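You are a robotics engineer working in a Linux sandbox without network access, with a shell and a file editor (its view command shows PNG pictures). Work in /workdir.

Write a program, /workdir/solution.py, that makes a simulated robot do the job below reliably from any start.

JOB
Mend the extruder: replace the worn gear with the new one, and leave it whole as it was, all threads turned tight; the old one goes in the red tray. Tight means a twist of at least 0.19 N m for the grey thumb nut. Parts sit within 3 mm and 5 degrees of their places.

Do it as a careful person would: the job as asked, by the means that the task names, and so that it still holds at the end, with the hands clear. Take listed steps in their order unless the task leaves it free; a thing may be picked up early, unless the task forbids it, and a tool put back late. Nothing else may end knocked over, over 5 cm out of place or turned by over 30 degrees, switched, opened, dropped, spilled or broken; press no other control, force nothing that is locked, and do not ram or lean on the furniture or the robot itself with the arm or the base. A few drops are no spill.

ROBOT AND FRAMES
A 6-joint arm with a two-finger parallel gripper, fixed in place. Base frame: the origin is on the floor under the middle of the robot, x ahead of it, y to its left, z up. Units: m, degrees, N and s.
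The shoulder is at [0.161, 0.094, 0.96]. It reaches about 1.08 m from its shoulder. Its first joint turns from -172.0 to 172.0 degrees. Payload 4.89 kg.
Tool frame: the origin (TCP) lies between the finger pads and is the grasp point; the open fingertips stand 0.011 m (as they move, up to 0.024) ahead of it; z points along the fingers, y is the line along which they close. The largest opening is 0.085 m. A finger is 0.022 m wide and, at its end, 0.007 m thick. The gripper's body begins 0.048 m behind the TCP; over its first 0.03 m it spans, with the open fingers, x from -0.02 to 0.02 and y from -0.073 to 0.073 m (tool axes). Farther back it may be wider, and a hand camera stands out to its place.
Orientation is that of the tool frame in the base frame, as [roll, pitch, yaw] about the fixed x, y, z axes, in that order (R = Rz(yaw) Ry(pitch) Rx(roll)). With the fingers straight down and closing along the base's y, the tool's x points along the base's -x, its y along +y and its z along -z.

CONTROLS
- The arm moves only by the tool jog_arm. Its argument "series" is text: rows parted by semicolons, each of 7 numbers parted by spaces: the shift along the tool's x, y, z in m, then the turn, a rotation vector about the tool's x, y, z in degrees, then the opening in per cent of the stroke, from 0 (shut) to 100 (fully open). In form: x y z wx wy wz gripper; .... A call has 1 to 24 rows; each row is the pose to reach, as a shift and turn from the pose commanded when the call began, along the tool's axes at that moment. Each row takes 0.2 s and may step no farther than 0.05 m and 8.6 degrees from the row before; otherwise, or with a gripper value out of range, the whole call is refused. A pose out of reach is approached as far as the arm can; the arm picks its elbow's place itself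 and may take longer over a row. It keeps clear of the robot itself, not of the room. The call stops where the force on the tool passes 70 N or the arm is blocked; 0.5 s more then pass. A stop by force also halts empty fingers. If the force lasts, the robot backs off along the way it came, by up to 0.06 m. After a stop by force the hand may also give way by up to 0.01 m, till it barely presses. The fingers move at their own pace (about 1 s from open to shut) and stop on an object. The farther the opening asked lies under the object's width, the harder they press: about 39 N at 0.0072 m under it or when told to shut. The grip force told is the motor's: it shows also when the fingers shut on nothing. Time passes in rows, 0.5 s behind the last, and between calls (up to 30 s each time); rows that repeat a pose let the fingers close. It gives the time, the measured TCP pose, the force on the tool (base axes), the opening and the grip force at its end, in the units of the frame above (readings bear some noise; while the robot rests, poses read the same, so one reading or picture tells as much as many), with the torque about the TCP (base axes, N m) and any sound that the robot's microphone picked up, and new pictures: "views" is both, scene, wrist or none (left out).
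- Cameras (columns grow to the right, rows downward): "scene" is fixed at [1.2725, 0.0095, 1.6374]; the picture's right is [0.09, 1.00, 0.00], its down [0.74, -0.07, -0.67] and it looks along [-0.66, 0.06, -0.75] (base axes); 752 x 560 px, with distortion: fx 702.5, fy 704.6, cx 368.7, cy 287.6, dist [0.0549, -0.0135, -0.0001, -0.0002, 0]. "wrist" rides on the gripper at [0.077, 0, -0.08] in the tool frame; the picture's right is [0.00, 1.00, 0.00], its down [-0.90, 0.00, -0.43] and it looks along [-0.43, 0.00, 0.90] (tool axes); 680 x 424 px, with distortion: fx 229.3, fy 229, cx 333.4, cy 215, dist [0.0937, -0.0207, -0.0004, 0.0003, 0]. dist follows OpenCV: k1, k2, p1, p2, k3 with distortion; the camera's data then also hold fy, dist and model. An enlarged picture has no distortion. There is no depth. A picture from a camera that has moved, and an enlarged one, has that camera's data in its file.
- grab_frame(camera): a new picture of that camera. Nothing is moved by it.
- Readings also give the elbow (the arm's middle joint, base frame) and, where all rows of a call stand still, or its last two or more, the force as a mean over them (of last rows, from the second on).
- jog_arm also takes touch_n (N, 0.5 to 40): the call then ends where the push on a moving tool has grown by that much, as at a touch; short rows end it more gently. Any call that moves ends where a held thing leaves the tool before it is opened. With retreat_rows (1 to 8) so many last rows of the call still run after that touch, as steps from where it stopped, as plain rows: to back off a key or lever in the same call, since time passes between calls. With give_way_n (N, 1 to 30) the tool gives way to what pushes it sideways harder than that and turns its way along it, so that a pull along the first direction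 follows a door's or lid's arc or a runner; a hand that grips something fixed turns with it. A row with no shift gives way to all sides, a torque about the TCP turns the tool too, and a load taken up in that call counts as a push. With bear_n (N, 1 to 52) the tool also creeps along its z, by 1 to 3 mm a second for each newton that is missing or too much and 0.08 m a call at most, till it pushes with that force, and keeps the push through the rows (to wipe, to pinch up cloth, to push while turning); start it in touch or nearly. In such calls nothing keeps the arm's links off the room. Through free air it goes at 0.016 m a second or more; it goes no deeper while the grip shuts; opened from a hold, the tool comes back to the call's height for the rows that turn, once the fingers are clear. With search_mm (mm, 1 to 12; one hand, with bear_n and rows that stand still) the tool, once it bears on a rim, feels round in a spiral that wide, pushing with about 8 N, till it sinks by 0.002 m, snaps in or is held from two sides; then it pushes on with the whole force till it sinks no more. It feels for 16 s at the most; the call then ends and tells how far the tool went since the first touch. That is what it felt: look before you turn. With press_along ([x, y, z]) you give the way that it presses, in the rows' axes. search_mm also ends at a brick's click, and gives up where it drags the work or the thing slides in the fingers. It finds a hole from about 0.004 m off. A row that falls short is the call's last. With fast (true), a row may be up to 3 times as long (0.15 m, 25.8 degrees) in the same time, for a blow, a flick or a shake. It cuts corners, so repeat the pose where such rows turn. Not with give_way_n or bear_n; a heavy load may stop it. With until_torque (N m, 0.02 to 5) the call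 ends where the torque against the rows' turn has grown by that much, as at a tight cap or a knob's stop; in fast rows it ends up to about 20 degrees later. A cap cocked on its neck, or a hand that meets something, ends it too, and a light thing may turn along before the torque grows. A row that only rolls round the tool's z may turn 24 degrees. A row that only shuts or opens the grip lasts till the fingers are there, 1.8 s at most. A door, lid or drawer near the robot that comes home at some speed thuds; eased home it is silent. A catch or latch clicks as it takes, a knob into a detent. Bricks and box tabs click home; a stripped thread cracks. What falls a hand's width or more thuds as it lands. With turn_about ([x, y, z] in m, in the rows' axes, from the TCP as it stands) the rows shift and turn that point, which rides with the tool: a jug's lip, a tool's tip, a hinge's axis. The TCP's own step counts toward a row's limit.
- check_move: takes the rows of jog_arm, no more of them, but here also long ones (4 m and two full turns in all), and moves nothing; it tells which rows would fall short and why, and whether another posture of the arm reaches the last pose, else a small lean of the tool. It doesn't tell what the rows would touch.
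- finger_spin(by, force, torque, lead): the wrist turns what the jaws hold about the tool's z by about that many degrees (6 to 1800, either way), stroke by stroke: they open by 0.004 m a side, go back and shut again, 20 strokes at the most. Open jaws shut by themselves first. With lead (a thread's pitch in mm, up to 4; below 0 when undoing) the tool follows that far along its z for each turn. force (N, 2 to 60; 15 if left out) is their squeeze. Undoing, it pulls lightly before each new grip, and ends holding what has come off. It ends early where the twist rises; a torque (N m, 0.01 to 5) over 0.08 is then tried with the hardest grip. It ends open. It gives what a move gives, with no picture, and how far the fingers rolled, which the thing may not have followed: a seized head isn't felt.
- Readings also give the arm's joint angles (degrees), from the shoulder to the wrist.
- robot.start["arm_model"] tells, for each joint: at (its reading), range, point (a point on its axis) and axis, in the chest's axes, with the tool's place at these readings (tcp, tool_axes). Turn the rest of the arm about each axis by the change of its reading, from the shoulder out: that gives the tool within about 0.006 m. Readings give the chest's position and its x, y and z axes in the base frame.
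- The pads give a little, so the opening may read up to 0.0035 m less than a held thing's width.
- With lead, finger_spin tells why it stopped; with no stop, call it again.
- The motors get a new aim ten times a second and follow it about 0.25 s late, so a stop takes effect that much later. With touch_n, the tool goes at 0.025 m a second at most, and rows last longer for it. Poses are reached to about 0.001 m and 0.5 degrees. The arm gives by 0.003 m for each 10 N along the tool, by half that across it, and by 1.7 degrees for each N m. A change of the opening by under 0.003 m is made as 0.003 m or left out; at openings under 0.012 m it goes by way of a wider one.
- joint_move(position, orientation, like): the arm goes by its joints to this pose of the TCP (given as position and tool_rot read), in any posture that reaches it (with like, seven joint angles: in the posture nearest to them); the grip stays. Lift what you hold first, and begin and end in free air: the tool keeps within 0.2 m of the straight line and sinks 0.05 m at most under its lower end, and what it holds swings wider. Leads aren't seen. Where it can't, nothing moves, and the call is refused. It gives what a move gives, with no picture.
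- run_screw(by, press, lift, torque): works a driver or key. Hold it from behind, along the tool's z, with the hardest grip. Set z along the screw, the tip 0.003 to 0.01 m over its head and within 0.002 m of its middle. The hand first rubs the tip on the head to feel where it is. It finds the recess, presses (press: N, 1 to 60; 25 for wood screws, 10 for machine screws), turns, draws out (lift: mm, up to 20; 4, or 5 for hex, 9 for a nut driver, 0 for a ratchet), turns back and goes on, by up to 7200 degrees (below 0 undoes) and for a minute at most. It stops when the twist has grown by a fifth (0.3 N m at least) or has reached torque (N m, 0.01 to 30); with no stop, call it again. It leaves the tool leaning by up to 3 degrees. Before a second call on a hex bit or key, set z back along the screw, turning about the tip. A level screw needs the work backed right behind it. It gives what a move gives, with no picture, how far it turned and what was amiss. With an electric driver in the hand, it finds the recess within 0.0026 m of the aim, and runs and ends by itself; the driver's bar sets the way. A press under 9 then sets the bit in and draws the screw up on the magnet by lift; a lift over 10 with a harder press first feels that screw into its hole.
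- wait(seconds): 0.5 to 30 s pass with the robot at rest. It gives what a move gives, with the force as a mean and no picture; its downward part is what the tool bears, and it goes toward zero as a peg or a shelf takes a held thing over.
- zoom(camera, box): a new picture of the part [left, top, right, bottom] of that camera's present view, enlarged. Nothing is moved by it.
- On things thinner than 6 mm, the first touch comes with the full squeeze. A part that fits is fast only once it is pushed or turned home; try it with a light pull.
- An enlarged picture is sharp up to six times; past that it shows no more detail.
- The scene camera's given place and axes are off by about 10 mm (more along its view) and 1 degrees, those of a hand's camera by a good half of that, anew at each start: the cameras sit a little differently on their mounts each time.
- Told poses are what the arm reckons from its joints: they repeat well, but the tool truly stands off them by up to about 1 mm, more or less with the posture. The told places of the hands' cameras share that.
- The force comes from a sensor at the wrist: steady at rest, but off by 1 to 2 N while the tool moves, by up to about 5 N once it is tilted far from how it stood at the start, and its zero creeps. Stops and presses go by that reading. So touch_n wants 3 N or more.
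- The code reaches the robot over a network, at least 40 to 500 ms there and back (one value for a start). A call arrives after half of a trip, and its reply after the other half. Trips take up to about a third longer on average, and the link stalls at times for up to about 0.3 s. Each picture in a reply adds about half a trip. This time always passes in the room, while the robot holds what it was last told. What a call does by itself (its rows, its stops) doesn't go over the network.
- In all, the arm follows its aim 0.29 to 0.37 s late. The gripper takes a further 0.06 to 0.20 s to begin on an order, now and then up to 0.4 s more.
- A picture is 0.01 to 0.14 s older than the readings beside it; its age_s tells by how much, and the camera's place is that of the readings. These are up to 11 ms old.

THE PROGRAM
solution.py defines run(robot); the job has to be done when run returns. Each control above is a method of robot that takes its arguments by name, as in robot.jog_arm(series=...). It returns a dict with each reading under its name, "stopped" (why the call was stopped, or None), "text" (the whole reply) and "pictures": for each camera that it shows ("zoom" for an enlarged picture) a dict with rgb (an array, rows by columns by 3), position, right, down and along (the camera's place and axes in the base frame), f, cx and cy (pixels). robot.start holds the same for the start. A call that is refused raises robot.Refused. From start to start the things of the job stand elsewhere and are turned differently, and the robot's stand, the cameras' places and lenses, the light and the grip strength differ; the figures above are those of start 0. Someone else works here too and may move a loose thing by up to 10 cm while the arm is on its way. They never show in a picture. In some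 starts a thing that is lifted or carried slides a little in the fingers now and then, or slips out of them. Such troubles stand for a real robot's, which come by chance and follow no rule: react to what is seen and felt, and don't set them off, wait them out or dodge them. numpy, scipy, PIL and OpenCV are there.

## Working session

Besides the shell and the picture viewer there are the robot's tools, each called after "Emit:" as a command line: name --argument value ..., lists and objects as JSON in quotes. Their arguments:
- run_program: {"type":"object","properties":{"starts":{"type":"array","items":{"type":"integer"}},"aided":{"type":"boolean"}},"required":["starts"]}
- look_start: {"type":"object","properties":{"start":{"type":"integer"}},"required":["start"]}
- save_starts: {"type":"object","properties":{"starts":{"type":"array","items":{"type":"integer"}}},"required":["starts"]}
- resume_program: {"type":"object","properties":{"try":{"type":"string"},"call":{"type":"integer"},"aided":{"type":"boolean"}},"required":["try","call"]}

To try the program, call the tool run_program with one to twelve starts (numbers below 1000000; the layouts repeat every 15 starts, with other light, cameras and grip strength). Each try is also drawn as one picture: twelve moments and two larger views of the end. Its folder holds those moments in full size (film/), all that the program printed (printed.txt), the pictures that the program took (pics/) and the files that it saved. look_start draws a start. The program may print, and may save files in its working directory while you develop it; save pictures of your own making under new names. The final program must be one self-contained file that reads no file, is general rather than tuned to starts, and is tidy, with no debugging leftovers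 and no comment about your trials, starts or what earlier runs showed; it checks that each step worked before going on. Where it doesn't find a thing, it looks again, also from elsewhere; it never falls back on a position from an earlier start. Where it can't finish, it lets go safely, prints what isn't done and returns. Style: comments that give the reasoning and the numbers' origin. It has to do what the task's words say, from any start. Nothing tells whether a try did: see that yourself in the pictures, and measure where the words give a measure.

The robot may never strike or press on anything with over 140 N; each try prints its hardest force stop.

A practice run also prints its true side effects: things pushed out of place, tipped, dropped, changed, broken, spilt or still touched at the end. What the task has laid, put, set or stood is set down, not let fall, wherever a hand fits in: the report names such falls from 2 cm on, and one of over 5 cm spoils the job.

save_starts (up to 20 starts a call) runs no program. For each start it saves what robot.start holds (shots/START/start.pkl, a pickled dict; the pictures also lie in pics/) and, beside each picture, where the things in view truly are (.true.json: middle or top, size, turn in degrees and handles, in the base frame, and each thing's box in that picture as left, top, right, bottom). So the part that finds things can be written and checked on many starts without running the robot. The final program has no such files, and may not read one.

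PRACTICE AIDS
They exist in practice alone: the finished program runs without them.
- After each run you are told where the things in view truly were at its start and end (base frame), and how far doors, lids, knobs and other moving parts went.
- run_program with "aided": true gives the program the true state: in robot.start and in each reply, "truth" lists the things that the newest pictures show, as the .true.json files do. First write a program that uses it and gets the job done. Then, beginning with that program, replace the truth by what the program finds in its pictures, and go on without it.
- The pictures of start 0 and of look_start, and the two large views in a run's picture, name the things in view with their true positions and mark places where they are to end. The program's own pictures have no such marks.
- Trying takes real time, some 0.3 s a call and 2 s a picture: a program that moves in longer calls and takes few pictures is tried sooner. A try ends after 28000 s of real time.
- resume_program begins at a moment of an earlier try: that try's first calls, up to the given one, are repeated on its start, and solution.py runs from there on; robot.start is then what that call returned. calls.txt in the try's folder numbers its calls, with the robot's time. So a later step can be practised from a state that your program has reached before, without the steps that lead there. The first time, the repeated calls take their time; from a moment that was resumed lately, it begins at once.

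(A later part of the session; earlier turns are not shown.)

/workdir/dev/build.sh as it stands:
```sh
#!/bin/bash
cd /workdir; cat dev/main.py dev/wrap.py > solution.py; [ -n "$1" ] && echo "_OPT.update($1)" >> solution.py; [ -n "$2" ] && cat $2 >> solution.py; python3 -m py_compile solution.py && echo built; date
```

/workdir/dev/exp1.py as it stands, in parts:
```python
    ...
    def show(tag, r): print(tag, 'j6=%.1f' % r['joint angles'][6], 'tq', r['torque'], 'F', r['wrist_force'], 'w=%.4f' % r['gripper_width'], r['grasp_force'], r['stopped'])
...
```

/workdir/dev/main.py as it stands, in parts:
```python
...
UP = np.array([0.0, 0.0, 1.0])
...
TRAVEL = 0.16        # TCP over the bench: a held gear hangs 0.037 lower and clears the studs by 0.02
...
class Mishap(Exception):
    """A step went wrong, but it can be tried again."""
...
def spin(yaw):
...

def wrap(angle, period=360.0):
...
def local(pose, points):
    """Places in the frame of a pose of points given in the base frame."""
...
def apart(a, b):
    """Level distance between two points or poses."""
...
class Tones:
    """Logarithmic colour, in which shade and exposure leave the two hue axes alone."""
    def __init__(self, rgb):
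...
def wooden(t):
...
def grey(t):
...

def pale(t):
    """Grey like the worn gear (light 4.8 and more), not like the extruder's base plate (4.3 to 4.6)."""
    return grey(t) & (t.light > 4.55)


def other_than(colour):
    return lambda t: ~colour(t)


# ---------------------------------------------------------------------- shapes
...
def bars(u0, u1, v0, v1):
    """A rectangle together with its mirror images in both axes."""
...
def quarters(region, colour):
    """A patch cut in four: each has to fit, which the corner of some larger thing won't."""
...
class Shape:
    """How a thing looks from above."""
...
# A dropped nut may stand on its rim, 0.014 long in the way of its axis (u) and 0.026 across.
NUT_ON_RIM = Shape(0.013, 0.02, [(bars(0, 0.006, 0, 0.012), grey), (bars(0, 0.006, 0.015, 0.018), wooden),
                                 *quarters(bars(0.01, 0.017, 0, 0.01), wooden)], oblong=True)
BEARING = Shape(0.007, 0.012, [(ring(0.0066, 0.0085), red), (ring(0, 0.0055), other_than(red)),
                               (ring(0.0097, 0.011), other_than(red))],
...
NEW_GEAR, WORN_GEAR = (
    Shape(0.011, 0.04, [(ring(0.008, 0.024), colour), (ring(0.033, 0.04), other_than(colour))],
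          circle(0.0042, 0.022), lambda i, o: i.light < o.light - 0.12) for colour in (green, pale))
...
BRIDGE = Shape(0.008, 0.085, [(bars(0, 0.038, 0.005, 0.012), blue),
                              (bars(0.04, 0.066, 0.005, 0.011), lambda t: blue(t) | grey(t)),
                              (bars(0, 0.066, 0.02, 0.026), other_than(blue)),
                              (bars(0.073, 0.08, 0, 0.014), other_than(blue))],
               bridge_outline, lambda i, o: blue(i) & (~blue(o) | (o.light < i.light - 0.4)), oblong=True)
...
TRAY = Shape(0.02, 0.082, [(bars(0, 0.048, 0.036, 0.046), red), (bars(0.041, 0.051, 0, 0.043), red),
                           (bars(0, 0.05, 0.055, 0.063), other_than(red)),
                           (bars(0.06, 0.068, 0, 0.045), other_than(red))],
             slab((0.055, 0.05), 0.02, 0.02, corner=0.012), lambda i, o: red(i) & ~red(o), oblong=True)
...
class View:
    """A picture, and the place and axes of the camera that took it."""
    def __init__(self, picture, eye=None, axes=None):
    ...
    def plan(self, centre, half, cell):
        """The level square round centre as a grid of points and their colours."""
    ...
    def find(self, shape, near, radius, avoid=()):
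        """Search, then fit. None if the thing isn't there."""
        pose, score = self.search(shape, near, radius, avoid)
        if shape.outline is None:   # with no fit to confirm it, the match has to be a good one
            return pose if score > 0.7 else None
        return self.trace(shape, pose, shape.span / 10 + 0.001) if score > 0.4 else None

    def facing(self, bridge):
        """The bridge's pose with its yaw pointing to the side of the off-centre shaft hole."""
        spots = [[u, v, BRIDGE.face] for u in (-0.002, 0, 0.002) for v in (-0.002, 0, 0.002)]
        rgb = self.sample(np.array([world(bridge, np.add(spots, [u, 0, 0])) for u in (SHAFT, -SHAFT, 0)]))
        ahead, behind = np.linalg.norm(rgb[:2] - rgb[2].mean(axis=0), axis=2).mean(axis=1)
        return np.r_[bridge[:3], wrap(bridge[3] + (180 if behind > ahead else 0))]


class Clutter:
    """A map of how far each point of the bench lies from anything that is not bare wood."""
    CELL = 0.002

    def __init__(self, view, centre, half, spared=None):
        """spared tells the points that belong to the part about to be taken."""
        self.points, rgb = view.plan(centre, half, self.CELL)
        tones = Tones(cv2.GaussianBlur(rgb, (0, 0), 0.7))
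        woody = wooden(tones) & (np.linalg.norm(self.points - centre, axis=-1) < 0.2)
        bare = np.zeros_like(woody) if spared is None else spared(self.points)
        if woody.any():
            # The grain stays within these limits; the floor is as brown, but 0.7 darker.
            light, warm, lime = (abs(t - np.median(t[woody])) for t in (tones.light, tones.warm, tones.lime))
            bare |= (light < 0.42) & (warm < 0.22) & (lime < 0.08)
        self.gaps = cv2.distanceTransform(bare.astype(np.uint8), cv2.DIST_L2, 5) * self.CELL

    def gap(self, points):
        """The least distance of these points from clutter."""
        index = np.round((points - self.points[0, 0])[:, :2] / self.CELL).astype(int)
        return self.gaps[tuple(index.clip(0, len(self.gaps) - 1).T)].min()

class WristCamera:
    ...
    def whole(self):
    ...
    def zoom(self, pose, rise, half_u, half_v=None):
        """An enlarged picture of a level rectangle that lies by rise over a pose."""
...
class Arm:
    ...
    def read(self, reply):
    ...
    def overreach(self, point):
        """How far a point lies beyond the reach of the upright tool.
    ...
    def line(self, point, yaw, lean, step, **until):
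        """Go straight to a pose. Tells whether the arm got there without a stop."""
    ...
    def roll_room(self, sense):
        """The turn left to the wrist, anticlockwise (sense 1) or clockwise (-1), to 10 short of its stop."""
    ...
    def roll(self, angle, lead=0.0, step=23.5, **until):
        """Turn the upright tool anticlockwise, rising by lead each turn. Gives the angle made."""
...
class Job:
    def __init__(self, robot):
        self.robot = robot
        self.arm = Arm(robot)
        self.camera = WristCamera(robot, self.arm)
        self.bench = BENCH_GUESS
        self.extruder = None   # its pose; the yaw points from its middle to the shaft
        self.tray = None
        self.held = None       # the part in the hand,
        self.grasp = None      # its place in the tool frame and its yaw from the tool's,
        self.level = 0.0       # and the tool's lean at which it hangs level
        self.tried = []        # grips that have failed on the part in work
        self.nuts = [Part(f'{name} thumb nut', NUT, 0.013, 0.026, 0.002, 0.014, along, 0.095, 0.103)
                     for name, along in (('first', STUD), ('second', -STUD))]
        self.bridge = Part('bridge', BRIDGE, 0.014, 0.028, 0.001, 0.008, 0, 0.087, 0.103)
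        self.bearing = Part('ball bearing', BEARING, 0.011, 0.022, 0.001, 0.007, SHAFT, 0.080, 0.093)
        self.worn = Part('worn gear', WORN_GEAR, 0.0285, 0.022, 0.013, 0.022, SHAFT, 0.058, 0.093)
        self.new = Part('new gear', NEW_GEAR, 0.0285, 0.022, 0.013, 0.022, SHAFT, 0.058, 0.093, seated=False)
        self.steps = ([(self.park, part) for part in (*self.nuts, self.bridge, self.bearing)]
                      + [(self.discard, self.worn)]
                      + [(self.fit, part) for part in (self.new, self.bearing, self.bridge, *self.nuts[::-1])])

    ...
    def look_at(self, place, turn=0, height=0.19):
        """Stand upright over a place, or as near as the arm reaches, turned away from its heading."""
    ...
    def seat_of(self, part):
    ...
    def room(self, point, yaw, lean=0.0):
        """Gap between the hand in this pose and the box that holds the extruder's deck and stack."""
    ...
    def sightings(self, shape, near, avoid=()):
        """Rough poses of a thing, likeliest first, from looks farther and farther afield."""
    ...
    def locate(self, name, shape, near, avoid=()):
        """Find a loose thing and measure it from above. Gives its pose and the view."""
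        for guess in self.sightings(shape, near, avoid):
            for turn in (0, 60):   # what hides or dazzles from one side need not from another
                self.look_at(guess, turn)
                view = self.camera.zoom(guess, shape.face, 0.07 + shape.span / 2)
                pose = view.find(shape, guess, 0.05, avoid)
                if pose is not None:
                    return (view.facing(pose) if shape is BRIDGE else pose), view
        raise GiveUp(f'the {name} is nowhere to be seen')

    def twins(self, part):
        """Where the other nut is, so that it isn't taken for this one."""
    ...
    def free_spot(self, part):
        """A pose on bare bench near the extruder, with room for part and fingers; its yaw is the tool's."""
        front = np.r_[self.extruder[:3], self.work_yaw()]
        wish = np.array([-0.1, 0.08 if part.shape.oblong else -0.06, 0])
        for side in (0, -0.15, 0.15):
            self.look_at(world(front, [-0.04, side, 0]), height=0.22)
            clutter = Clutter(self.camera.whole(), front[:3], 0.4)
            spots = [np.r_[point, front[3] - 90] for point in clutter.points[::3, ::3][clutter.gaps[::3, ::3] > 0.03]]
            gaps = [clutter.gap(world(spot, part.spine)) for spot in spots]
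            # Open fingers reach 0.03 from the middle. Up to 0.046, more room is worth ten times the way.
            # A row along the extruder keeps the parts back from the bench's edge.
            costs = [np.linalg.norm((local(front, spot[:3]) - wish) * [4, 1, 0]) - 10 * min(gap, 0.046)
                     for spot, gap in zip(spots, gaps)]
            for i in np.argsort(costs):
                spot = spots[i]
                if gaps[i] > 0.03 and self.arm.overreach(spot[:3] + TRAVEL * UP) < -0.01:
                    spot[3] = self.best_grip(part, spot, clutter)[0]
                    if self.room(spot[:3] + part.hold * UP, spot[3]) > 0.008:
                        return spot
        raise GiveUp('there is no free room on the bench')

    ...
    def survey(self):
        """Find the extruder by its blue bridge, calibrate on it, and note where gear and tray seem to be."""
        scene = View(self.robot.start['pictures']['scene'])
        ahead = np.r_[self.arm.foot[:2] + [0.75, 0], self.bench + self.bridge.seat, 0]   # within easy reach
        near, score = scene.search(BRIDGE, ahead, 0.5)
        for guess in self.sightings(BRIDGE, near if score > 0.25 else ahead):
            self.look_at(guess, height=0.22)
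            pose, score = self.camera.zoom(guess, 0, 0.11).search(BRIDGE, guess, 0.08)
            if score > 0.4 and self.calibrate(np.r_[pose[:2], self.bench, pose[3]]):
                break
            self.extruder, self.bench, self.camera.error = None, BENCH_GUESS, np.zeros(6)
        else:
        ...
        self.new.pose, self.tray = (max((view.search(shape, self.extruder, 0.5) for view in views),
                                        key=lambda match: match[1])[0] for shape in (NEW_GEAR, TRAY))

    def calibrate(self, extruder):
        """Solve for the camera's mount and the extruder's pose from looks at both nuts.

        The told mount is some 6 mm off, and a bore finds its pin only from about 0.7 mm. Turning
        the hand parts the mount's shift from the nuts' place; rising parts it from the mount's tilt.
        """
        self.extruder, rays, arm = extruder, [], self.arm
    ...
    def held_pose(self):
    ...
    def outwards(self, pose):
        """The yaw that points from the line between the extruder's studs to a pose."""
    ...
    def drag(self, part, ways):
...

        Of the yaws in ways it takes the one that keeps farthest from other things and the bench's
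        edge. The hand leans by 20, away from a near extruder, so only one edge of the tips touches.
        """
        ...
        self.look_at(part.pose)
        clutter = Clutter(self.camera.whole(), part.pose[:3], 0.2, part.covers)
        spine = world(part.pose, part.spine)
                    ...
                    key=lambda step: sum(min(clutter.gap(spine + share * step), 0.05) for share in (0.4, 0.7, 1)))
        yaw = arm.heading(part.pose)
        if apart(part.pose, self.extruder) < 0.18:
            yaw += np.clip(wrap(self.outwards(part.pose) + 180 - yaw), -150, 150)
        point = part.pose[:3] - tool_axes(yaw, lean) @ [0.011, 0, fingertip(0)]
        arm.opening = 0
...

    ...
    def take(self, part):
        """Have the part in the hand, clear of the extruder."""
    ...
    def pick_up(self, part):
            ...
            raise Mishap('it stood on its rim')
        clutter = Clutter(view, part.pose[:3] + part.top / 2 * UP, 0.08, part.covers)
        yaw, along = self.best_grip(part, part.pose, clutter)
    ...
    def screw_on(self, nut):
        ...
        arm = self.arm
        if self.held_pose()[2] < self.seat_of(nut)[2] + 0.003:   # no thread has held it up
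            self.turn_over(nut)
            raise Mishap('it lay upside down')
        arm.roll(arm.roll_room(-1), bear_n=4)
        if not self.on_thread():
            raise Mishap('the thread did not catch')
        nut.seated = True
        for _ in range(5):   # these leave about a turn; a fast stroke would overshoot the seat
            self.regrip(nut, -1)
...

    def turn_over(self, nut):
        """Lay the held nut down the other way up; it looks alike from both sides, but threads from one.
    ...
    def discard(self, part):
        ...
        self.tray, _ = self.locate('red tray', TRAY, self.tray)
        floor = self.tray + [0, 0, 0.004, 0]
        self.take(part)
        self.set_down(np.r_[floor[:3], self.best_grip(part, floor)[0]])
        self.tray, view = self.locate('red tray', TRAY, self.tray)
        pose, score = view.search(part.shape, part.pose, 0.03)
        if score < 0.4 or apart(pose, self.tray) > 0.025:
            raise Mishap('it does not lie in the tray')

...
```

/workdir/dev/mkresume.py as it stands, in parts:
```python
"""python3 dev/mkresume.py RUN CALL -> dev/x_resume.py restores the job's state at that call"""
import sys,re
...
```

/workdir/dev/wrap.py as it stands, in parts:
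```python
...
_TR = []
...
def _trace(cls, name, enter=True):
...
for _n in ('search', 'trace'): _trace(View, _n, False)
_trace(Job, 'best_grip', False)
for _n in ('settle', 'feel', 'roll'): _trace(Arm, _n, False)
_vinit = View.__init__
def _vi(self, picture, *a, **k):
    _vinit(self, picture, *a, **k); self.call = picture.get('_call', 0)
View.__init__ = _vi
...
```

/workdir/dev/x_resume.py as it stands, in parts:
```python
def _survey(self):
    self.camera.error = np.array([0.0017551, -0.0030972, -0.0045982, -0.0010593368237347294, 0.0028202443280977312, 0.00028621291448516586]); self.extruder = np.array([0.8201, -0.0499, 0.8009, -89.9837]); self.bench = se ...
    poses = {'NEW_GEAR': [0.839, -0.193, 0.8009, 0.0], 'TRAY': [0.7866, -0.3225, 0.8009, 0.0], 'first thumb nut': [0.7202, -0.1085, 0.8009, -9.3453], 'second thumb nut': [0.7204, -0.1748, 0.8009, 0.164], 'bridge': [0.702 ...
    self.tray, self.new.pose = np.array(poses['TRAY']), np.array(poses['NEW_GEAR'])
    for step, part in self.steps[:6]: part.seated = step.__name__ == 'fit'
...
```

```bash
cd /workdir && python3 - <<'EOF'
import re
s=open('dev/main.py').read()
def rep(a,b,n=1):
    global s
    assert s.count(a)==n,(a,s.count(a))
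    s=s.replace(a,b)

# 1. the bench's edge
rep('''        return np.r_[bridge[:3], wrap(bridge[3] + (180 if behind > ahead else 0))]

''','''        return np.r_[bridge[:3], wrap(bridge[3] + (180 if behind > ahead else 0))]

    def brink(self, centre, towards):
        """The bench's edge, as a pose whose yaw points over it, within 60 of towards. None if it doesn't show.

        The floor is as brown as the bench, and hardly darker than the bench's own shadows. But the
        edge is one long, straight step down in light, so the steps are summed along every line.
        """
        cell = 0.002
        points, rgb = self.plan(centre, 0.4, cell)
        tones = Tones(cv2.GaussianBlur(rgb, (0, 0), 0.7))
        wood = cv2.erode(wooden(tones).astype(np.uint8), np.ones((5, 5))) > 0
        slopes, offsets = np.stack(np.gradient(tones.light), -1)[wood], (points - centre)[wood]
        best, brink = 0.08, None   # step times length: the edge gives 0.14 and more, grain and shadows 0.06
        for yaw in towards + np.arange(-60, 61):
            normal = spin(yaw)[:, 0]
            lines = np.bincount(((offsets @ normal + 0.6) / cell).astype(int), -slopes @ normal[:2], 600)
            steps = np.convolve(lines, np.ones(4), 'same') * cell   # blur spreads a step over four cells
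            if steps.max() > best:
                best, brink = steps.max(), np.r_[centre + (steps.argmax() * cell - 0.6) * normal, yaw]
        return brink

''')
rep('''    def __init__(self, view, centre, half, spared=None):
        """spared tells the points that belong to the part about to be taken."""''',
'''    def __init__(self, view, centre, half, brink, spared=None):
        """brink is the bench's edge; spared tells the points that belong to the part about to be taken."""''')
rep('''        if woody.any():
            # The grain stays within these limits; the floor is as brown, but 0.7 darker.
''','''        if woody.any():   # the grain stays within these limits
''')
rep('''            bare |= (light < 0.42) & (warm < 0.22) & (lime < 0.08)
''','''            bare |= (light < 0.42) & (warm < 0.22) & (lime < 0.08)
        if brink is not None:
            bare &= local(brink, self.points)[..., 0] < 0
''')
rep("Clutter(self.camera.whole(), front[:3], 0.4)","Clutter(self.camera.whole(), front[:3], 0.4, self.brink)")
rep("Clutter(self.camera.whole(), part.pose[:3], 0.2, part.covers)","Clutter(self.camera.whole(), part.pose[:3], 0.2, self.brink, part.covers)")
rep("* UP, 0.08, part.covers)","* UP, 0.08, self.brink, part.covers)")
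rep('''        self.tray = None
''','''        self.tray = None
        self.brink = None      # the bench's edge
''')
rep('''        """Find the extruder by its blue bridge, calibrate on it, and note where gear and tray seem to be."""''',
'''        """Find the extruder by its blue bridge, calibrate on it, and look round for gear, tray and edge."""''')
rep('''                                        key=lambda match: match[1])[0] for shape in (NEW_GEAR, TRAY))
''','''                                        key=lambda match: match[1])[0] for shape in (NEW_GEAR, TRAY))
        heading = self.arm.heading(self.extruder)
        for back in (0.12, 0.2, 0.3):   # an edge that shows from none of these is too far off to matter
            self.look_at(self.extruder[:3] - back * spin(heading)[:, 0], height=0.24)
            self.brink = self.camera.whole().brink(self.extruder[:3], heading + 180)
            if self.brink is not None:
                break
''')

# 2. upside-down nut
rep('''        if self.held_pose()[2] < self.seat_of(nut)[2] + 0.003:   # no thread has held it up
            self.turn_over(nut)
            raise Mishap('it lay upside down')
        arm.roll(arm.roll_room(-1), bear_n=4)
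''','''        arm.roll(arm.roll_room(-1), bear_n=4)
        if self.held_pose()[2] < self.seat_of(nut)[2] + 0.002:   # no thread has held it up
            self.turn_over(nut)
            raise Mishap('it lay upside down')
''')
open('dev/main.py','w').write(s)
EOF
grep -n "screw_on\|turn_over\|< roll\|< feel\|\*\*" runs/031_start160/trace.txt | sed -n '/screw_on/,$p' | head -50 | cut -c1-190
```

```text
666:  > screw_on second thumb nut  [#421 t=715]
667:   < roll -166.9000 -> -166.9000 p=[0.8206 0.1039 0.9221] tw=0.00 w=0.0256 j6=165 
670:     < feel 0.9291 3 0.0010 -> False p=[0.8207 0.1039 0.9278] tw=-0.01 w=0.0256 j6=165 
673:** second thumb nut: the thread did not catch
687:   < feel 0.9171 5 -> True p=[0.8214 0.1039 0.9282] tw=0.00 w=0.0256 j6=-2 stopped in row 6: the force on the tool changed by
689:  > screw_on second thumb nut  [#435 t=736]
690:   < roll -167.0000 -> -167.0000 p=[0.8206 0.1038 0.9215] tw=0.01 w=0.0256 j6=165 
693:     < feel 0.9285 3 0.0010 -> True p=[0.8205 0.1038 0.9217] tw=0.00 w=0.0256 j6=165 stopped in row 4: the force on the tool changed by
694:     < feel 0.9285 3 0.0010 -> True p=[0.8205 0.1038 0.9217] tw=0.00 w=0.0256 j6=165 stopped in row 2: the force on the tool changed by
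697:   < roll 329.9000 -> 329.9000 p=[0.8219 0.1039 0.9218] tw=0.00 w=0.0384 j6=-165 
698:   < roll -330.1000 0.0010 -> -330.1000 p=[0.8221 0.1037 0.9219] tw=0.02 w=0.0256 j6=165 
699:   < roll 329.9000 -> 329.9000 p=[0.8217 0.1034 0.9209] tw=-0.01 w=0.0384 j6=-165 
700:   < roll -330.1000 0.0010 -> -330.1000 p=[0.8220 0.1036 0.9211] tw=0.01 w=0.0256 j6=165 
701:   < roll 330.0000 -> 330.0000 p=[0.8220 0.1035 0.9202] tw=0.00 w=0.0384 j6=-165 
702:   < roll -329.8000 0.0010 -> -329.8000 p=[0.8219 0.1035 0.9204] tw=0.01 w=0.0252 j6=165 
703:   < roll 330.0000 -> 330.0000 p=[0.8219 0.1035 0.9189] tw=0.01 w=0.0384 j6=-165 
704:   < roll -330.1000 0.0010 -> -330.1000 p=[0.8215 0.1036 0.9194] tw=0.01 w=0.0252 j6=165 
705:   < roll 330.2000 -> 330.2000 p=[0.8218 0.1035 0.9185] tw=0.00 w=0.0384 j6=-165 
706:   < roll -330.2000 0.0010 -> -330.2000 p=[0.8219 0.1038 0.9191] tw=0.07 w=0.0252 j6=165 
708:    < roll 330.1000 -> 330.1000 p=[0.8214 0.1038 0.9179] tw=-0.03 w=0.0384 j6=-165 
709:    < roll -330.1000 0.0010 -> -144.0000 p=[0.8207 0.1037 0.9190] tw=0.08 w=0.0252 j6=-21 
710:    < roll -186.1000 0.0010 -> -144.0000 p=[0.8216 0.1041 0.9190] tw=0.07 w=0.0252 j6=123 
711:    < roll -42.0000 0.0010 -> -42.0000 p=[0.8213 0.1035 0.9191] tw=0.09 w=0.0252 j6=165 
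712:    < roll 330.1000 -> 330.1000 p=[0.8209 0.1040 0.9177] tw=-0.09 w=0.0384 j6=-165 
714:    < roll -330.3000 0.0010 -> -39.0156 p=[0.8217 0.1033 0.9193] tw=-0.04 w=0.0252 j6=-126 stopped in row 8: the torque grew by the amount as
715:    < roll -6.0000 0.0010 -> -6.0000 p=[0.8214 0.1034 0.9193] tw=0.00 w=0.0252 j6=-120 
716:    < roll -6.0000 0.0010 -> -6.0000 p=[0.8214 0.1034 0.9193] tw=-0.01 w=0.0252 j6=-114 
717:    < roll -6.0000 0.0010 -> -6.0000 p=[0.8214 0.1033 0.9193] tw=-0.01 w=0.0252 j6=-108 
718:    < roll -6.0000 0.0010 -> -6.0000 p=[0.8214 0.1033 0.9193] tw=-0.01 w=0.0252 j6=-102 
719:    < roll -6.0000 0.0010 -> -6.0000 p=[0.8214 0.1033 0.9193] tw=0.00 w=0.0252 j6=-96 
720:    < roll -6.0000 0.0010 -> -6.0000 p=[0.8215 0.1033 0.9194] tw=0.00 w=0.0252 j6=-90 
721:    < roll -6.0000 0.0010 -> -6.0000 p=[0.8215 0.1034 0.9194] tw=0.00 w=0.0252 j6=-84 
722:    < roll -6.0000 0.0010 -> -6.0000 p=[0.8213 0.1031 0.9191] tw=-0.01 w=0.0252 j6=-78 
723:    < roll -6.0000 0.0010 -> -6.0000 p=[0.8212 0.1032 0.9191] tw=0.00 w=0.0252 j6=-72 
724:    < roll -6.0000 0.0010 -> -6.0000 p=[0.8211 0.1033 0.9192] tw=-0.01 w=0.0252 j6=-66 
725:    < roll -6.0000 0.0010 -> -6.0000 p=[0.8210 0.1032 0.9191] tw=0.01 w=0.0252 j6=-60 
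726:    < roll -6.0000 0.0010 -> -6.0000 p=[0.8211 0.1032 0.9191] tw=0.00 w=0.0252 j6=-54 
727:    < roll -6.0000 0.0010 -> -6.0000 p=[0.8210 0.1032 0.9191] tw=-0.01 w=0.0252 j6=-48 
728:    < roll -6.0000 0.0010 -> -6.0000 p=[0.8209 0.1034 0.9191] tw=-0.01 w=0.0252 j6=-43 
729:    < roll -6.0000 0.0010 -> -6.0000 p=[0.8208 0.1033 0.9191] tw=-0.01 w=0.0252 j6=-37 
730:    < roll -6.0000 0.0010 -> -6.0000 p=[0.8208 0.1033 0.9191] tw=-0.01 w=0.0252 j6=-30 
731:    < roll -6.0000 0.0010 -> -6.0000 p=[0.8206 0.1036 0.9194] tw=0.00 w=0.0252 j6=-24 
732:    < roll -6.0000 0.0010 -> -6.0000 p=[0.8206 0.1038 0.9194] tw=0.00 w=0.0252 j6=-18 
733:    < roll -6.0000 0.0010 -> -6.0000 p=[0.8206 0.1038 0.9194] tw=0.00 w=0.0252 j6=-12 
734:    < roll -6.0000 0.0010 -> -6.0000 p=[0.8206 0.1039 0.9195] tw=-0.01 w=0.0252 j6=-6 
735:    < roll -6.0000 0.0010 -> -6.0000 p=[0.8206 0.1040 0.9195] tw=-0.01 w=0.0252 j6=-0 
736:    < roll -6.0000 0.0010 -> -6.0000 p=[0.8206 0.1041 0.9194] tw=-0.01 w=0.0252 j6=6 
737:    < roll -6.0000 0.0010 -> -6.0000 p=[0.8206 0.1041 0.9192] tw=0.00 w=0.0252 j6=12 
738:    < roll -6.0000 0.0010 -> -6.0000 p=[0.8207 0.1042 0.9192] tw=-0.01 w=0.0252 j6=18 
739:    < roll -6.0000 0.0010 -> -6.0000 p=[0.8208 0.1043 0.9193] tw=0.00 w=0.0252 j6=24 
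```

```bash
cd /workdir && grep -n "\*\*\|hunt ->\|> drag\|best_grip\|> close_on\|> set_down" runs/031_start162/trace.txt | tail -42 | cut -c1-200; echo; grep -n "\*\*\|hunt ->\|> drag\|> close_on\|> set_down" runs/031_start163/trace.txt | tail -32 | cut -c1-200
```

```text
363:   < best_grip bridge [0.7383 0.0736 0.8004 -89.9347] view -> (-89.9347,-0.0240)
364:   < best_grip bridge [0.7143 0.0976 0.8004 -89.9347] view -> (-89.9347,-0.0240)
372:    < best_grip bridge [0.6599 0.0878 0.8004 -95.1311] view -> (84.8689,0)
376:    > close_on bridge 84.7896 0.0000 0  [#215 t=414]
382:  > set_down [0.7143 0.0976 0.8004 -89.9347]  [#220 t=421]
389:   < best_grip ball bearing [0.7203 -0.1844 0.8004 -89.9347] view -> (-0.5940,0)
395:    > close_on ball bearing 0.1112  [#232 t=442]
401:  > set_down [0.7203 -0.1844 0.8004 -0.5940]  [#237 t=450]
415:    > close_on worn gear 0.1018  [#248 t=468]
421:** DROP discard worn gear f=0.23 [ 0.813 -0.073]
422:**   fell worn gear wrist [([0.759, -0.146, 0.811], 180, -105.0)]
423:** worn gear: it slipped out of the fingers
460:    < best_grip worn gear [0.7530 -0.1441 0.8179 0.0000] view -> (3.2601,0)
464:    > close_on worn gear 3.2601 0.0000 0  [#270 t=503]
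467:** worn gear: the jaws did not close on it
504:    < best_grip worn gear [0.7572 -0.1462 0.8039 -0.0000] view -> (-26.8368,0)
508:    > close_on worn gear -26.8368 0.0000 0  [#287 t=532]
511:** worn gear: the fingers met something
548:    < best_grip worn gear [0.7573 -0.1461 0.8039 -0.0000] view -> (-56.8223,0)
551:    > drag worn gear range(0, 360, 30)  [#300 t=550]
555:** worn gear: it lay where the fingers do not fit
592:    < best_grip worn gear [0.7704 -0.1232 0.8109 0.0000] view -> (50.1694,0)
596:    > close_on worn gear 50.1694 0.0000 0  [#319 t=590]
599:** worn gear: the jaws did not close on it
636:    < best_grip worn gear [0.7729 -0.1237 0.8039 -0.0000] view -> (80.1673,0)
640:    > close_on worn gear 80.1673 0.0000 0  [#340 t=625]
643:** worn gear: the fingers met something
680:    < best_grip worn gear [0.7705 -0.1231 0.8109 -0.0000] view -> (20.1825,0)
683:    > drag worn gear range(0, 360, 30)  [#357 t=650]
687:** worn gear: it lay where the fingers do not fit
724:    < best_grip worn gear [0.7798 -0.1660 0.8039 -0.0000] view -> (-12.9785,0)
728:    > close_on worn gear -12.9785 0.0000 0  [#377 t=689]
731:** worn gear: the fingers met something
768:    < best_grip worn gear [0.7778 -0.1655 0.8114 -0.0000] view -> (17.0297,0)
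772:    > close_on worn gear 17.0297 0.0000 0  [#393 t=714]
775:** worn gear: the jaws did not close on it
812:    < best_grip worn gear [0.7801 -0.1659 0.8039 0.0000] view -> (-42.9604,0)
815:    > drag worn gear range(0, 360, 30)  [#407 t=736]
819:** worn gear: it lay where the fingers do not fit
820:** Stopped: the worn gear keeps going wrong.
823:** Not done: discard the worn gear, fit the new gear, fit the ball bearing, fit the bridge, fit the second thumb nut, fit the first thumb nut.
824:** END t=757 calls=416

234:** DROP park bridge f=0.00 [ 0.92 -0.  ]
235:**   fell bridge wrist [([0.92, 0.0, 0.892], 0, -90.0)]
236:** bridge: it slipped out of the fingers
270:    > close_on bridge -90.0155  [#189 t=342]
276:  > set_down [0.7779 0.0318 0.8002 -90.0165]  [#194 t=349]
289:    > close_on ball bearing -0.0141  [#205 t=364]
295:  > set_down [0.8082 -0.1780 0.8002 1.6087]  [#210 t=371]
309:    > close_on worn gear -0.0041  [#221 t=386]
315:** DROP discard worn gear f=0.30 [ 0.93  -0.085]
316:**   fell worn gear wrist [([0.942, -0.14, 0.811], 180, 143.0)]
317:** worn gear: it slipped out of the fingers
358:    > close_on worn gear -39.0759 0.0000 0  [#243 t=421]
361:** worn gear: the fingers met something
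401:    > drag worn gear range(0, 360, 30)  [#256 t=437]
407:** worn gear: the place is out of reach
448:    > close_on worn gear -39.0593 0.0000 0  [#274 t=468]
451:** worn gear: the fingers met something
491:    > drag worn gear range(0, 360, 30)  [#287 t=484]
497:** worn gear: the place is out of reach
538:    > close_on worn gear -39.0497 0.0000 0  [#305 t=513]
541:** worn gear: the fingers met something
581:    > drag worn gear range(0, 360, 30)  [#320 t=530]
587:** worn gear: the place is out of reach
628:    > close_on worn gear -39.0357 0.0000 0  [#338 t=560]
631:** worn gear: the fingers met something
671:    > drag worn gear range(0, 360, 30)  [#355 t=580]
677:** worn gear: the place is out of reach
718:    > close_on worn gear -39.0475 0.0000 0  [#373 t=611]
721:** worn gear: the fingers met something
722:** Stopped: the worn gear keeps going wrong.
725:** Not done: discard the worn gear, fit the new gear, fit the ball bearing, fit the bridge, fit the second thumb nut, fit the first thumb nut.
726:** END t=622 calls=383
```

```bash
cd /workdir && python3 - <<'EOF'
s=open('dev/main.py').read()
def rep(a,b,n=1):
    global s
    assert s.count(a)==n,(a,s.count(a))
    s=s.replace(a,b)
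rep("self.seat_of(nut)[2] + 0.002:   # no thread","self.seat_of(nut)[2] + 0.003:   # no thread")
# 3. drag
rep('''        yaw = arm.heading(part.pose)
        if apart(part.pose, self.extruder) < 0.18:
            yaw += np.clip''','''        yaw = arm.heading(part.pose)
        if self.room(part.pose[:3] + 0.02 * UP, yaw, lean) < 0.012:
            yaw += np.clip''')
rep('''edge. The hand leans by 20, away from a near extruder, so only one edge of the tips touches.''',
'''edge. The hand leans by 20, so only one edge of the tips touches; if the extruder is in its
        way, it leans away from that.''')
# 4. discard
rep('''        floor = self.tray + [0, 0, 0.004, 0]
        self.take(part)
''','''        floor = self.tray + [0, 0, 0.004, 0]
        if self.tried:   # a fallen gear whose hub gives no hold lies upside down
            if apart(part.pose, floor) < 0.02:
                return
            part.width, part.tips = 0.056, 0.002   # over its teeth
        self.take(part)
''')
# 5. nut on its rim
rep('''def pale(t):
    """Grey like the worn gear (light 4.8 and more), not like the extruder's base plate (4.3 to 4.6)."""
    return grey(t) & (t.light > 4.55)
''','''def pale(t):
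    """Grey like the worn gear (light 4.8 and more), not like the extruder's base plate (4.3 to 4.6)."""
    return grey(t) & (t.light > 4.55)


def dull(t):
    """Grey like a nut's shaded flank (4.6 and more), or the lighter half of that plate."""
    return grey(t) & (t.light > 4.42)
''')
rep('''NUT_ON_RIM = Shape(0.013, 0.02, [(bars(0, 0.006, 0, 0.012), grey), (bars(0, 0.006, 0.015, 0.018), wooden),
                                 *quarters(bars(0.01, 0.017, 0, 0.01), wooden)], oblong=True)
''','''NUT_ON_RIM = Shape(0.013, 0.02, [(bars(0, 0.006, 0, 0.012), dull), (bars(0, 0.006, 0.0155, 0.019), other_than(dull)),
                                 *quarters(bars(0.011, 0.018, 0, 0.01), other_than(dull))], oblong=True)
''')
rep('''        for guess in self.sightings(shape, near, avoid):
            for turn in (0, 60):   # what hides or dazzles from one side need not from another
                self.look_at(guess, turn)
                view = self.camera.zoom(guess, shape.face, 0.07 + shape.span / 2)
                pose = view.find(shape, guess, 0.05, avoid)
                if pose is not None:
                    return (view.facing(pose) if shape is BRIDGE else pose), view
''','''        for guess in self.sightings(shape, near, avoid):
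            pose = None
            for turn in (0, 60):   # what hides or dazzles from one side need not from another
                self.look_at(guess, turn)
                view = self.camera.zoom(guess, shape.face, 0.07 + shape.span / 2)
                first, pose = pose, view.find(shape, guess, 0.05, avoid)
                # With no outline to confirm it, a match counts only if both looks put it at one place.
                if pose is not None and (shape.outline or first is not None and apart(first, pose) < 0.003):
                    return (view.facing(pose) if shape is BRIDGE else pose), view
''')
rep('''        if shape.outline is None:   # with no fit to confirm it, the match has to be a good one
''','''        if shape.outline is None:
''')
open('dev/main.py','w').write(s)
m=open('dev/mkresume.py').read()
m=m.replace("self.bench = self.extruder[2]\n","self.bench = self.extruder[2]\n    self.brink = np.r_[self.extruder[:3] - [0.17, 0, 0], 180]\n")
open('dev/mkresume.py','w').write(m)
w=open('dev/wrap.py').read()
w=w.replace("_trace(Job, 'best_grip', False)","_trace(Job, 'best_grip', False)\n_brink = View.brink\ndef _brink2(self, c, t):\n    r = _brink(self, c, t); _TR.append('** brink %s' % (None if r is None else 'd=%.3f yaw=%.0f' % (apart(r, c), r[3]))); return r\nView.brink = _brink2")
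open('dev/wrap.py','w').write(w)
EOF
python3 dev/mkresume.py 031_start168 166 && dev/build.sh "" dev/x_resume.py
```

```text
1 second thumb nut [0.8197, -0.1002, 0.8003, -89.8654] [0.8195, -0.0462, 0.8953, -89.8654]
built
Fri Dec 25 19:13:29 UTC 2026
```

Emit:
resume_program --try "031_start168" --call 166 --aided true

```text
start 168: the program ran to its end; ended at 492 s after 102 calls; force stops 0; side effects: none; picture: runs/032_start168/film.png
truly, at the start (base frame, m): new gear middle [0.78, -0.289, 0.811], turned 104.0 degrees; blue bridge middle [0.82, -0.1, 0.891], turned -90.0 degrees; grey thumb nut middle [0.82, -0.046, 0.902], turned -90.0 degrees; grey thumb nut middle [0.82, -0.154, 0.902], turned -90.0 degrees; worn gear middle [0.82, -0.108, 0.869], turned -90.0 degrees; tray top [0.79, -0.395, 0.804], turned -90.0 degrees
truly, at the end (base frame, m): new gear middle [0.78, -0.289, 0.811], turned 104.0 degrees; blue bridge middle [0.82, -0.1, 0.892], turned -90.0 degrees; grey thumb nut middle [0.72, -0.221, 0.807], turned 76.0 degrees; grey thumb nut middle [0.721, -0.158, 0.807], turned 50.0 degrees; worn gear middle [0.82, -0.108, 0.869], turned -90.0 degrees; tray top [0.79, -0.395, 0.804], turned -90.0 degrees; extruder middle [0.82, -0.1, 0.851], turned -90.0 degrees; red tray middle [0.79, -0.395, 0.81], turned -90.0 degrees
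truly, parts that move: kitchen scale tare button slides from 0 (shut) to 2 (open) mm: -0 at the start, -0 to -0 on the way, -0 at the end; scrap mill crank turns from 0 (shut) to 360 (open) degrees: 0 at the start, 0 to 0 on the way, 0 at the end; brass insert of the orange mount slides from 0 (shut) to 10 (open) mm: 0 at the start, 0 to 0 on the way, 0 at the end; scrap mill drawer slides from 0 (shut) to 85 (open) mm: 0 at the start, 0 to 0 on the way, 0 at the end; brass insert of the blue mount slides from 0 (shut) to 10 (open) mm: 0 at the start, 0 to 0 on the way, 0 at the end
#51 second thumb nut: it stood on its rim
#68 second thumb nut: it lay where the fingers do not fit
#101 The new gear is in, both nuts are tight and the worn gear lies in the tray.
#101 END t=492 calls=101
```

```bash
cd /workdir && python3 dev/mkresume.py 031_start162 257 && dev/build.sh "" dev/x_resume.py
```

```text
4 worn gear [0.8201, -0.0003, 0.8004, -89.8982] None
built
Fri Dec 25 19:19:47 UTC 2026
```

Emit:
resume_program --try "031_start162" --call 257 --aided true

```text
start 162: the program ran to its end; ended at 556 s after 44 calls; force stops 0; side effects: none; picture: runs/033_start162/film.png
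truly, at the start (base frame, m): new gear middle [0.85, -0.146, 0.811], turned -144.0 degrees; ball bearing middle [0.82, -0.008, 0.884], turned -90.0 degrees; blue bridge middle [0.82, 0.0, 0.891], turned -90.0 degrees; grey thumb nut middle [0.82, 0.054, 0.902], turned -90.0 degrees; grey thumb nut middle [0.82, -0.054, 0.902], turned -90.0 degrees; worn gear middle [0.82, -0.008, 0.869], turned -90.0 degrees; tray top [0.79, -0.295, 0.804], turned -90.0 degrees; red tray middle [0.79, -0.295, 0.81], turned -90.0 degrees; extruder middle [0.82, 0.0, 0.851], turned -90.0 degrees
truly, at the end (base frame, m): new gear middle [0.851, -0.146, 0.811], turned -144.0 degrees; ball bearing middle [0.72, -0.185, 0.803], turned -91.0 degrees; blue bridge middle [0.715, 0.098, 0.804], turned 90.0 degrees; grey thumb nut middle [0.721, -0.059, 0.807], turned 58.0 degrees; grey thumb nut middle [0.717, -0.118, 0.807], turned -135.0 degrees; worn gear middle [0.791, -0.291, 0.815], turned -122.0 degrees; tray top [0.79, -0.295, 0.804], turned -90.0 degrees; red tray middle [0.79, -0.295, 0.81], turned -90.0 degrees; extruder middle [0.82, 0.0, 0.851], turned -90.0 degrees; kitchen scale tare button middle [1.014, -0.335, 0.819], slid to -0.0 (shut 0.0, open 0.002); sanding block middle [0.99, -0.1, 0.815], turned -75.0 degrees
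truly, parts that move: brass insert of the orange mount slides from 0 (shut) to 10 (open) mm: 0 at the start, 0 to 0 on the way, 0 at the end; kitchen scale tare button slides from 0 (shut) to 2 (open) mm: -0 at the start, -0 to -0 on the way, -0 at the end
#13 worn gear: it is not where it was
#43 The new gear is in, both nuts are tight and the worn gear lies in the tray.
#43 END t=556 calls=43
```

```bash
cd /workdir && python3 dev/mkresume.py 031_start163 230 && dev/build.sh "" dev/x_resume.py
```

```text
4 worn gear [0.9199, -0.0002, 0.8002, -90.0041] None
built
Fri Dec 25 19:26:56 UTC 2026
```

Emit:
resume_program --try "031_start163" --call 230 --aided true

```text
start 163: the program ran to its end; ended at 493 s after 69 calls; force stops 0; side effects: none; picture: runs/034_start163/film.png
truly, at the start (base frame, m): new gear middle [0.88, -0.157, 0.811], turned -90.0 degrees; blue bridge middle [0.92, 0.0, 0.891], turned -90.0 degrees; grey thumb nut middle [0.92, 0.054, 0.902], turned -90.0 degrees; grey thumb nut middle [0.92, -0.054, 0.902], turned -90.0 degrees; worn gear middle [0.92, -0.008, 0.869], turned -90.0 degrees; tray top [0.957, -0.265, 0.804], turned -3.0 degrees
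truly, at the end (base frame, m): new gear middle [0.858, -0.177, 0.811], turned -90.0 degrees; ball bearing middle [0.809, -0.178, 0.803], turned -88.0 degrees; blue bridge middle [0.778, 0.032, 0.804], turned -90.0 degrees; grey thumb nut middle [0.82, -0.052, 0.807], turned 57.0 degrees; grey thumb nut middle [0.821, -0.112, 0.807], turned -154.0 degrees; worn gear middle [0.956, -0.269, 0.815], turned 137.0 degrees; tray top [0.957, -0.265, 0.804], turned -3.0 degrees; red tray middle [0.957, -0.265, 0.81], turned -3.0 degrees; extruder middle [0.92, 0.0, 0.851], turned -90.0 degrees; sanding block middle [1.09, -0.1, 0.815], turned -75.0 degrees; kitchen scale tare button middle [1.114, -0.335, 0.819], slid to -0.0 (shut 0.0, open 0.002)
truly, parts that move: brass insert of the orange mount slides from 0 (shut) to 10 (open) mm: 0 at the start, 0 to 0 on the way, 0 at the end; kitchen scale tare button slides from 0 (shut) to 2 (open) mm: -0 at the start, -0 to -0 on the way, -0 at the end
#19 worn gear: the fingers met something
#35 worn gear: the place is out of reach
#68 The new gear is in, both nuts are tight and the worn gear lies in the tray.
#68 END t=493 calls=68
```

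```bash
cd /workdir && python3 dev/mkresume.py 031_start160 359 && dev/build.sh "" dev/x_resume.py
```

```text
8 second thumb nut [0.82, 0.0498, 0.8, -89.9796] [0.7202, -0.0079, 0.8, 0.0]
built
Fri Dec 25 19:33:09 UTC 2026
```

Emit:
resume_program --try "031_start160" --call 359 --aided true

```text
start 160: the program ran to its end; ended at 914 s after 152 calls; force stops 0; side effects: none; picture: runs/035_start160/film.png
truly, at the start (base frame, m): new gear middle [0.903, -0.194, 0.811], turned -96.0 degrees; blue bridge middle [0.82, 0.05, 0.891], turned -90.0 degrees; grey thumb nut middle [0.82, 0.104, 0.902], turned -90.0 degrees; grey thumb nut middle [0.82, -0.004, 0.902], turned -90.0 degrees; worn gear middle [0.82, 0.042, 0.869], turned -90.0 degrees; tray top [0.758, -0.119, 0.804], turned 151.0 degrees; extruder middle [0.82, 0.05, 0.851], turned -90.0 degrees; red tray middle [0.758, -0.119, 0.81], turned 151.0 degrees; grey printed cover middle [0.975, 0.11, 0.815], turned -90.0 degrees
truly, at the end (base frame, m): new gear middle [0.82, 0.042, 0.869], turned -76.0 degrees; blue bridge middle [0.82, 0.05, 0.891], turned -90.0 degrees; grey thumb nut middle [0.82, 0.104, 0.902], turned 149.0 degrees; grey thumb nut middle [0.713, 0.049, 0.807], turned -34.0 degrees; worn gear middle [0.757, -0.119, 0.815], turned -85.0 degrees; tray top [0.758, -0.119, 0.804], turned 152.0 degrees; extruder middle [0.82, 0.05, 0.851], turned -90.0 degrees; red tray middle [0.758, -0.119, 0.81], turned 152.0 degrees; grey printed cover middle [0.975, 0.11, 0.815], turned -90.0 degrees; extruder leaflet middle [0.782, 0.359, 0.8], turned -89.0 degrees; sanding block middle [0.99, -0.05, 0.815], turned -75.0 degrees; green misprint middle [1.03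, 0.195, 0.817], turned -90.0 degrees; purple misprint middle [1.01, 0.25, 0.818], turned -90.0 degrees
truly, parts that move: brass insert of the orange mount slides from 0 (shut) to 10 (open) mm: 0 at the start, 0 to 0 on the way, 0 at the end; kitchen scale tare button slides from 0 (shut) to 2 (open) mm: -0 at the start, -0 to -0 on the way, -0 at the end
#14 second thumb nut: it lay where the fingers do not fit
#30 second thumb nut: it lay where the fingers do not fit
#85 second thumb nut: it lay upside down
#151 The new gear is in, both nuts are tight and the worn gear lies in the tray.
#151 END t=914 calls=151
```

```bash
cd /workdir && cp dev/main.py dev/main_v5.py; grep -n -B14 "out of reach" runs/034_start163/trace.txt | cut -c1-220; dev/build.sh
```

```text
74-   < trace TRAY [0.9541 -0.2660 0.8002 0.0000] 0.0092 -> [0.9525 -0.2648 0.8002 -3.2394] q=(68, 15.2, -0.17) pic#28
75-  < locate  -> ([0.9525 -0.2648 0.8002 -3.2394],view)
76-  > take worn gear  [#28 t=437]
77-   > pick_up worn gear  [#28 t=437]
78-    > locate worn gear WORN_GEAR [0.9419 -0.1428 0.8042 0.0000] ()  [#28 t=437]
79-     < search WORN_GEAR [0.9419 -0.1428 0.8042 0.0000] 0.0500 () -> ([0.9432 -0.1416 0.8042 0.0000],1.0000) pic#30
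80-     < trace WORN_GEAR [0.9432 -0.1416 0.8042 0.0000] 0.0050 -> [0.9400 -0.1412 0.8042 -0.0000] q=(48, 24.0, -0.21) pic#30
81-    < locate  -> ([0.9400 -0.1412 0.8042 -0.0000],view)
82-    < best_grip worn gear [0.9400 -0.1412 0.8042 -0.0000] view -> (5.8762,0)
83-    > way_out worn gear  [#30 t=439]
84-    < way_out  -> range(0, 360, 30)
85-    > drag worn gear range(0, 360, 30)  [#30 t=439]
86-     > outwards [0.9400 -0.1412 0.8042 -0.0000]  [#32 t=440]
87-     < outwards  -> -76.9887
88:   !! #33 out of reach, approached as far as the arm can: row 15 (row 15: joint 3 at its end (1 is at the shoulder); short by 0.003 m and 7.0 degrees)
89:   !! #34 out of reach, approached as far as the arm can: row 1 (row 1: joint 3 at its end (1 is at the shoulder); short by 0.003 m and 6.0 degrees)
90:   !! #35 out of reach, approached as far as the arm can: row 1 (row 1: joint 3 at its end (1 is at the shoulder); short by 0.003 m and 5.0 degrees)
91:** worn gear: the place is out of reach
built
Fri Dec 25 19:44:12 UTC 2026
```

```bash
cd /workdir && python3 - <<'EOF'
s=open('dev/main.py').read()
a='''            yaw += np.clip(wrap(self.outwards(part.pose) + 180 - yaw), -150, 150)
'''
b='''            span = 150 if arm.overreach(part.pose[:3] + TRAVEL * UP) < -0.12 else 45   # leaning inwards costs reach
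            yaw += np.clip(wrap(self.outwards(part.pose) + 180 - yaw), -span, span)
'''
assert s.count(a)==1
open('dev/main.py','w').write(s.replace(a,b))
EOF
dev/build.sh
```

```text
built
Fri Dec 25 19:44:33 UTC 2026
```

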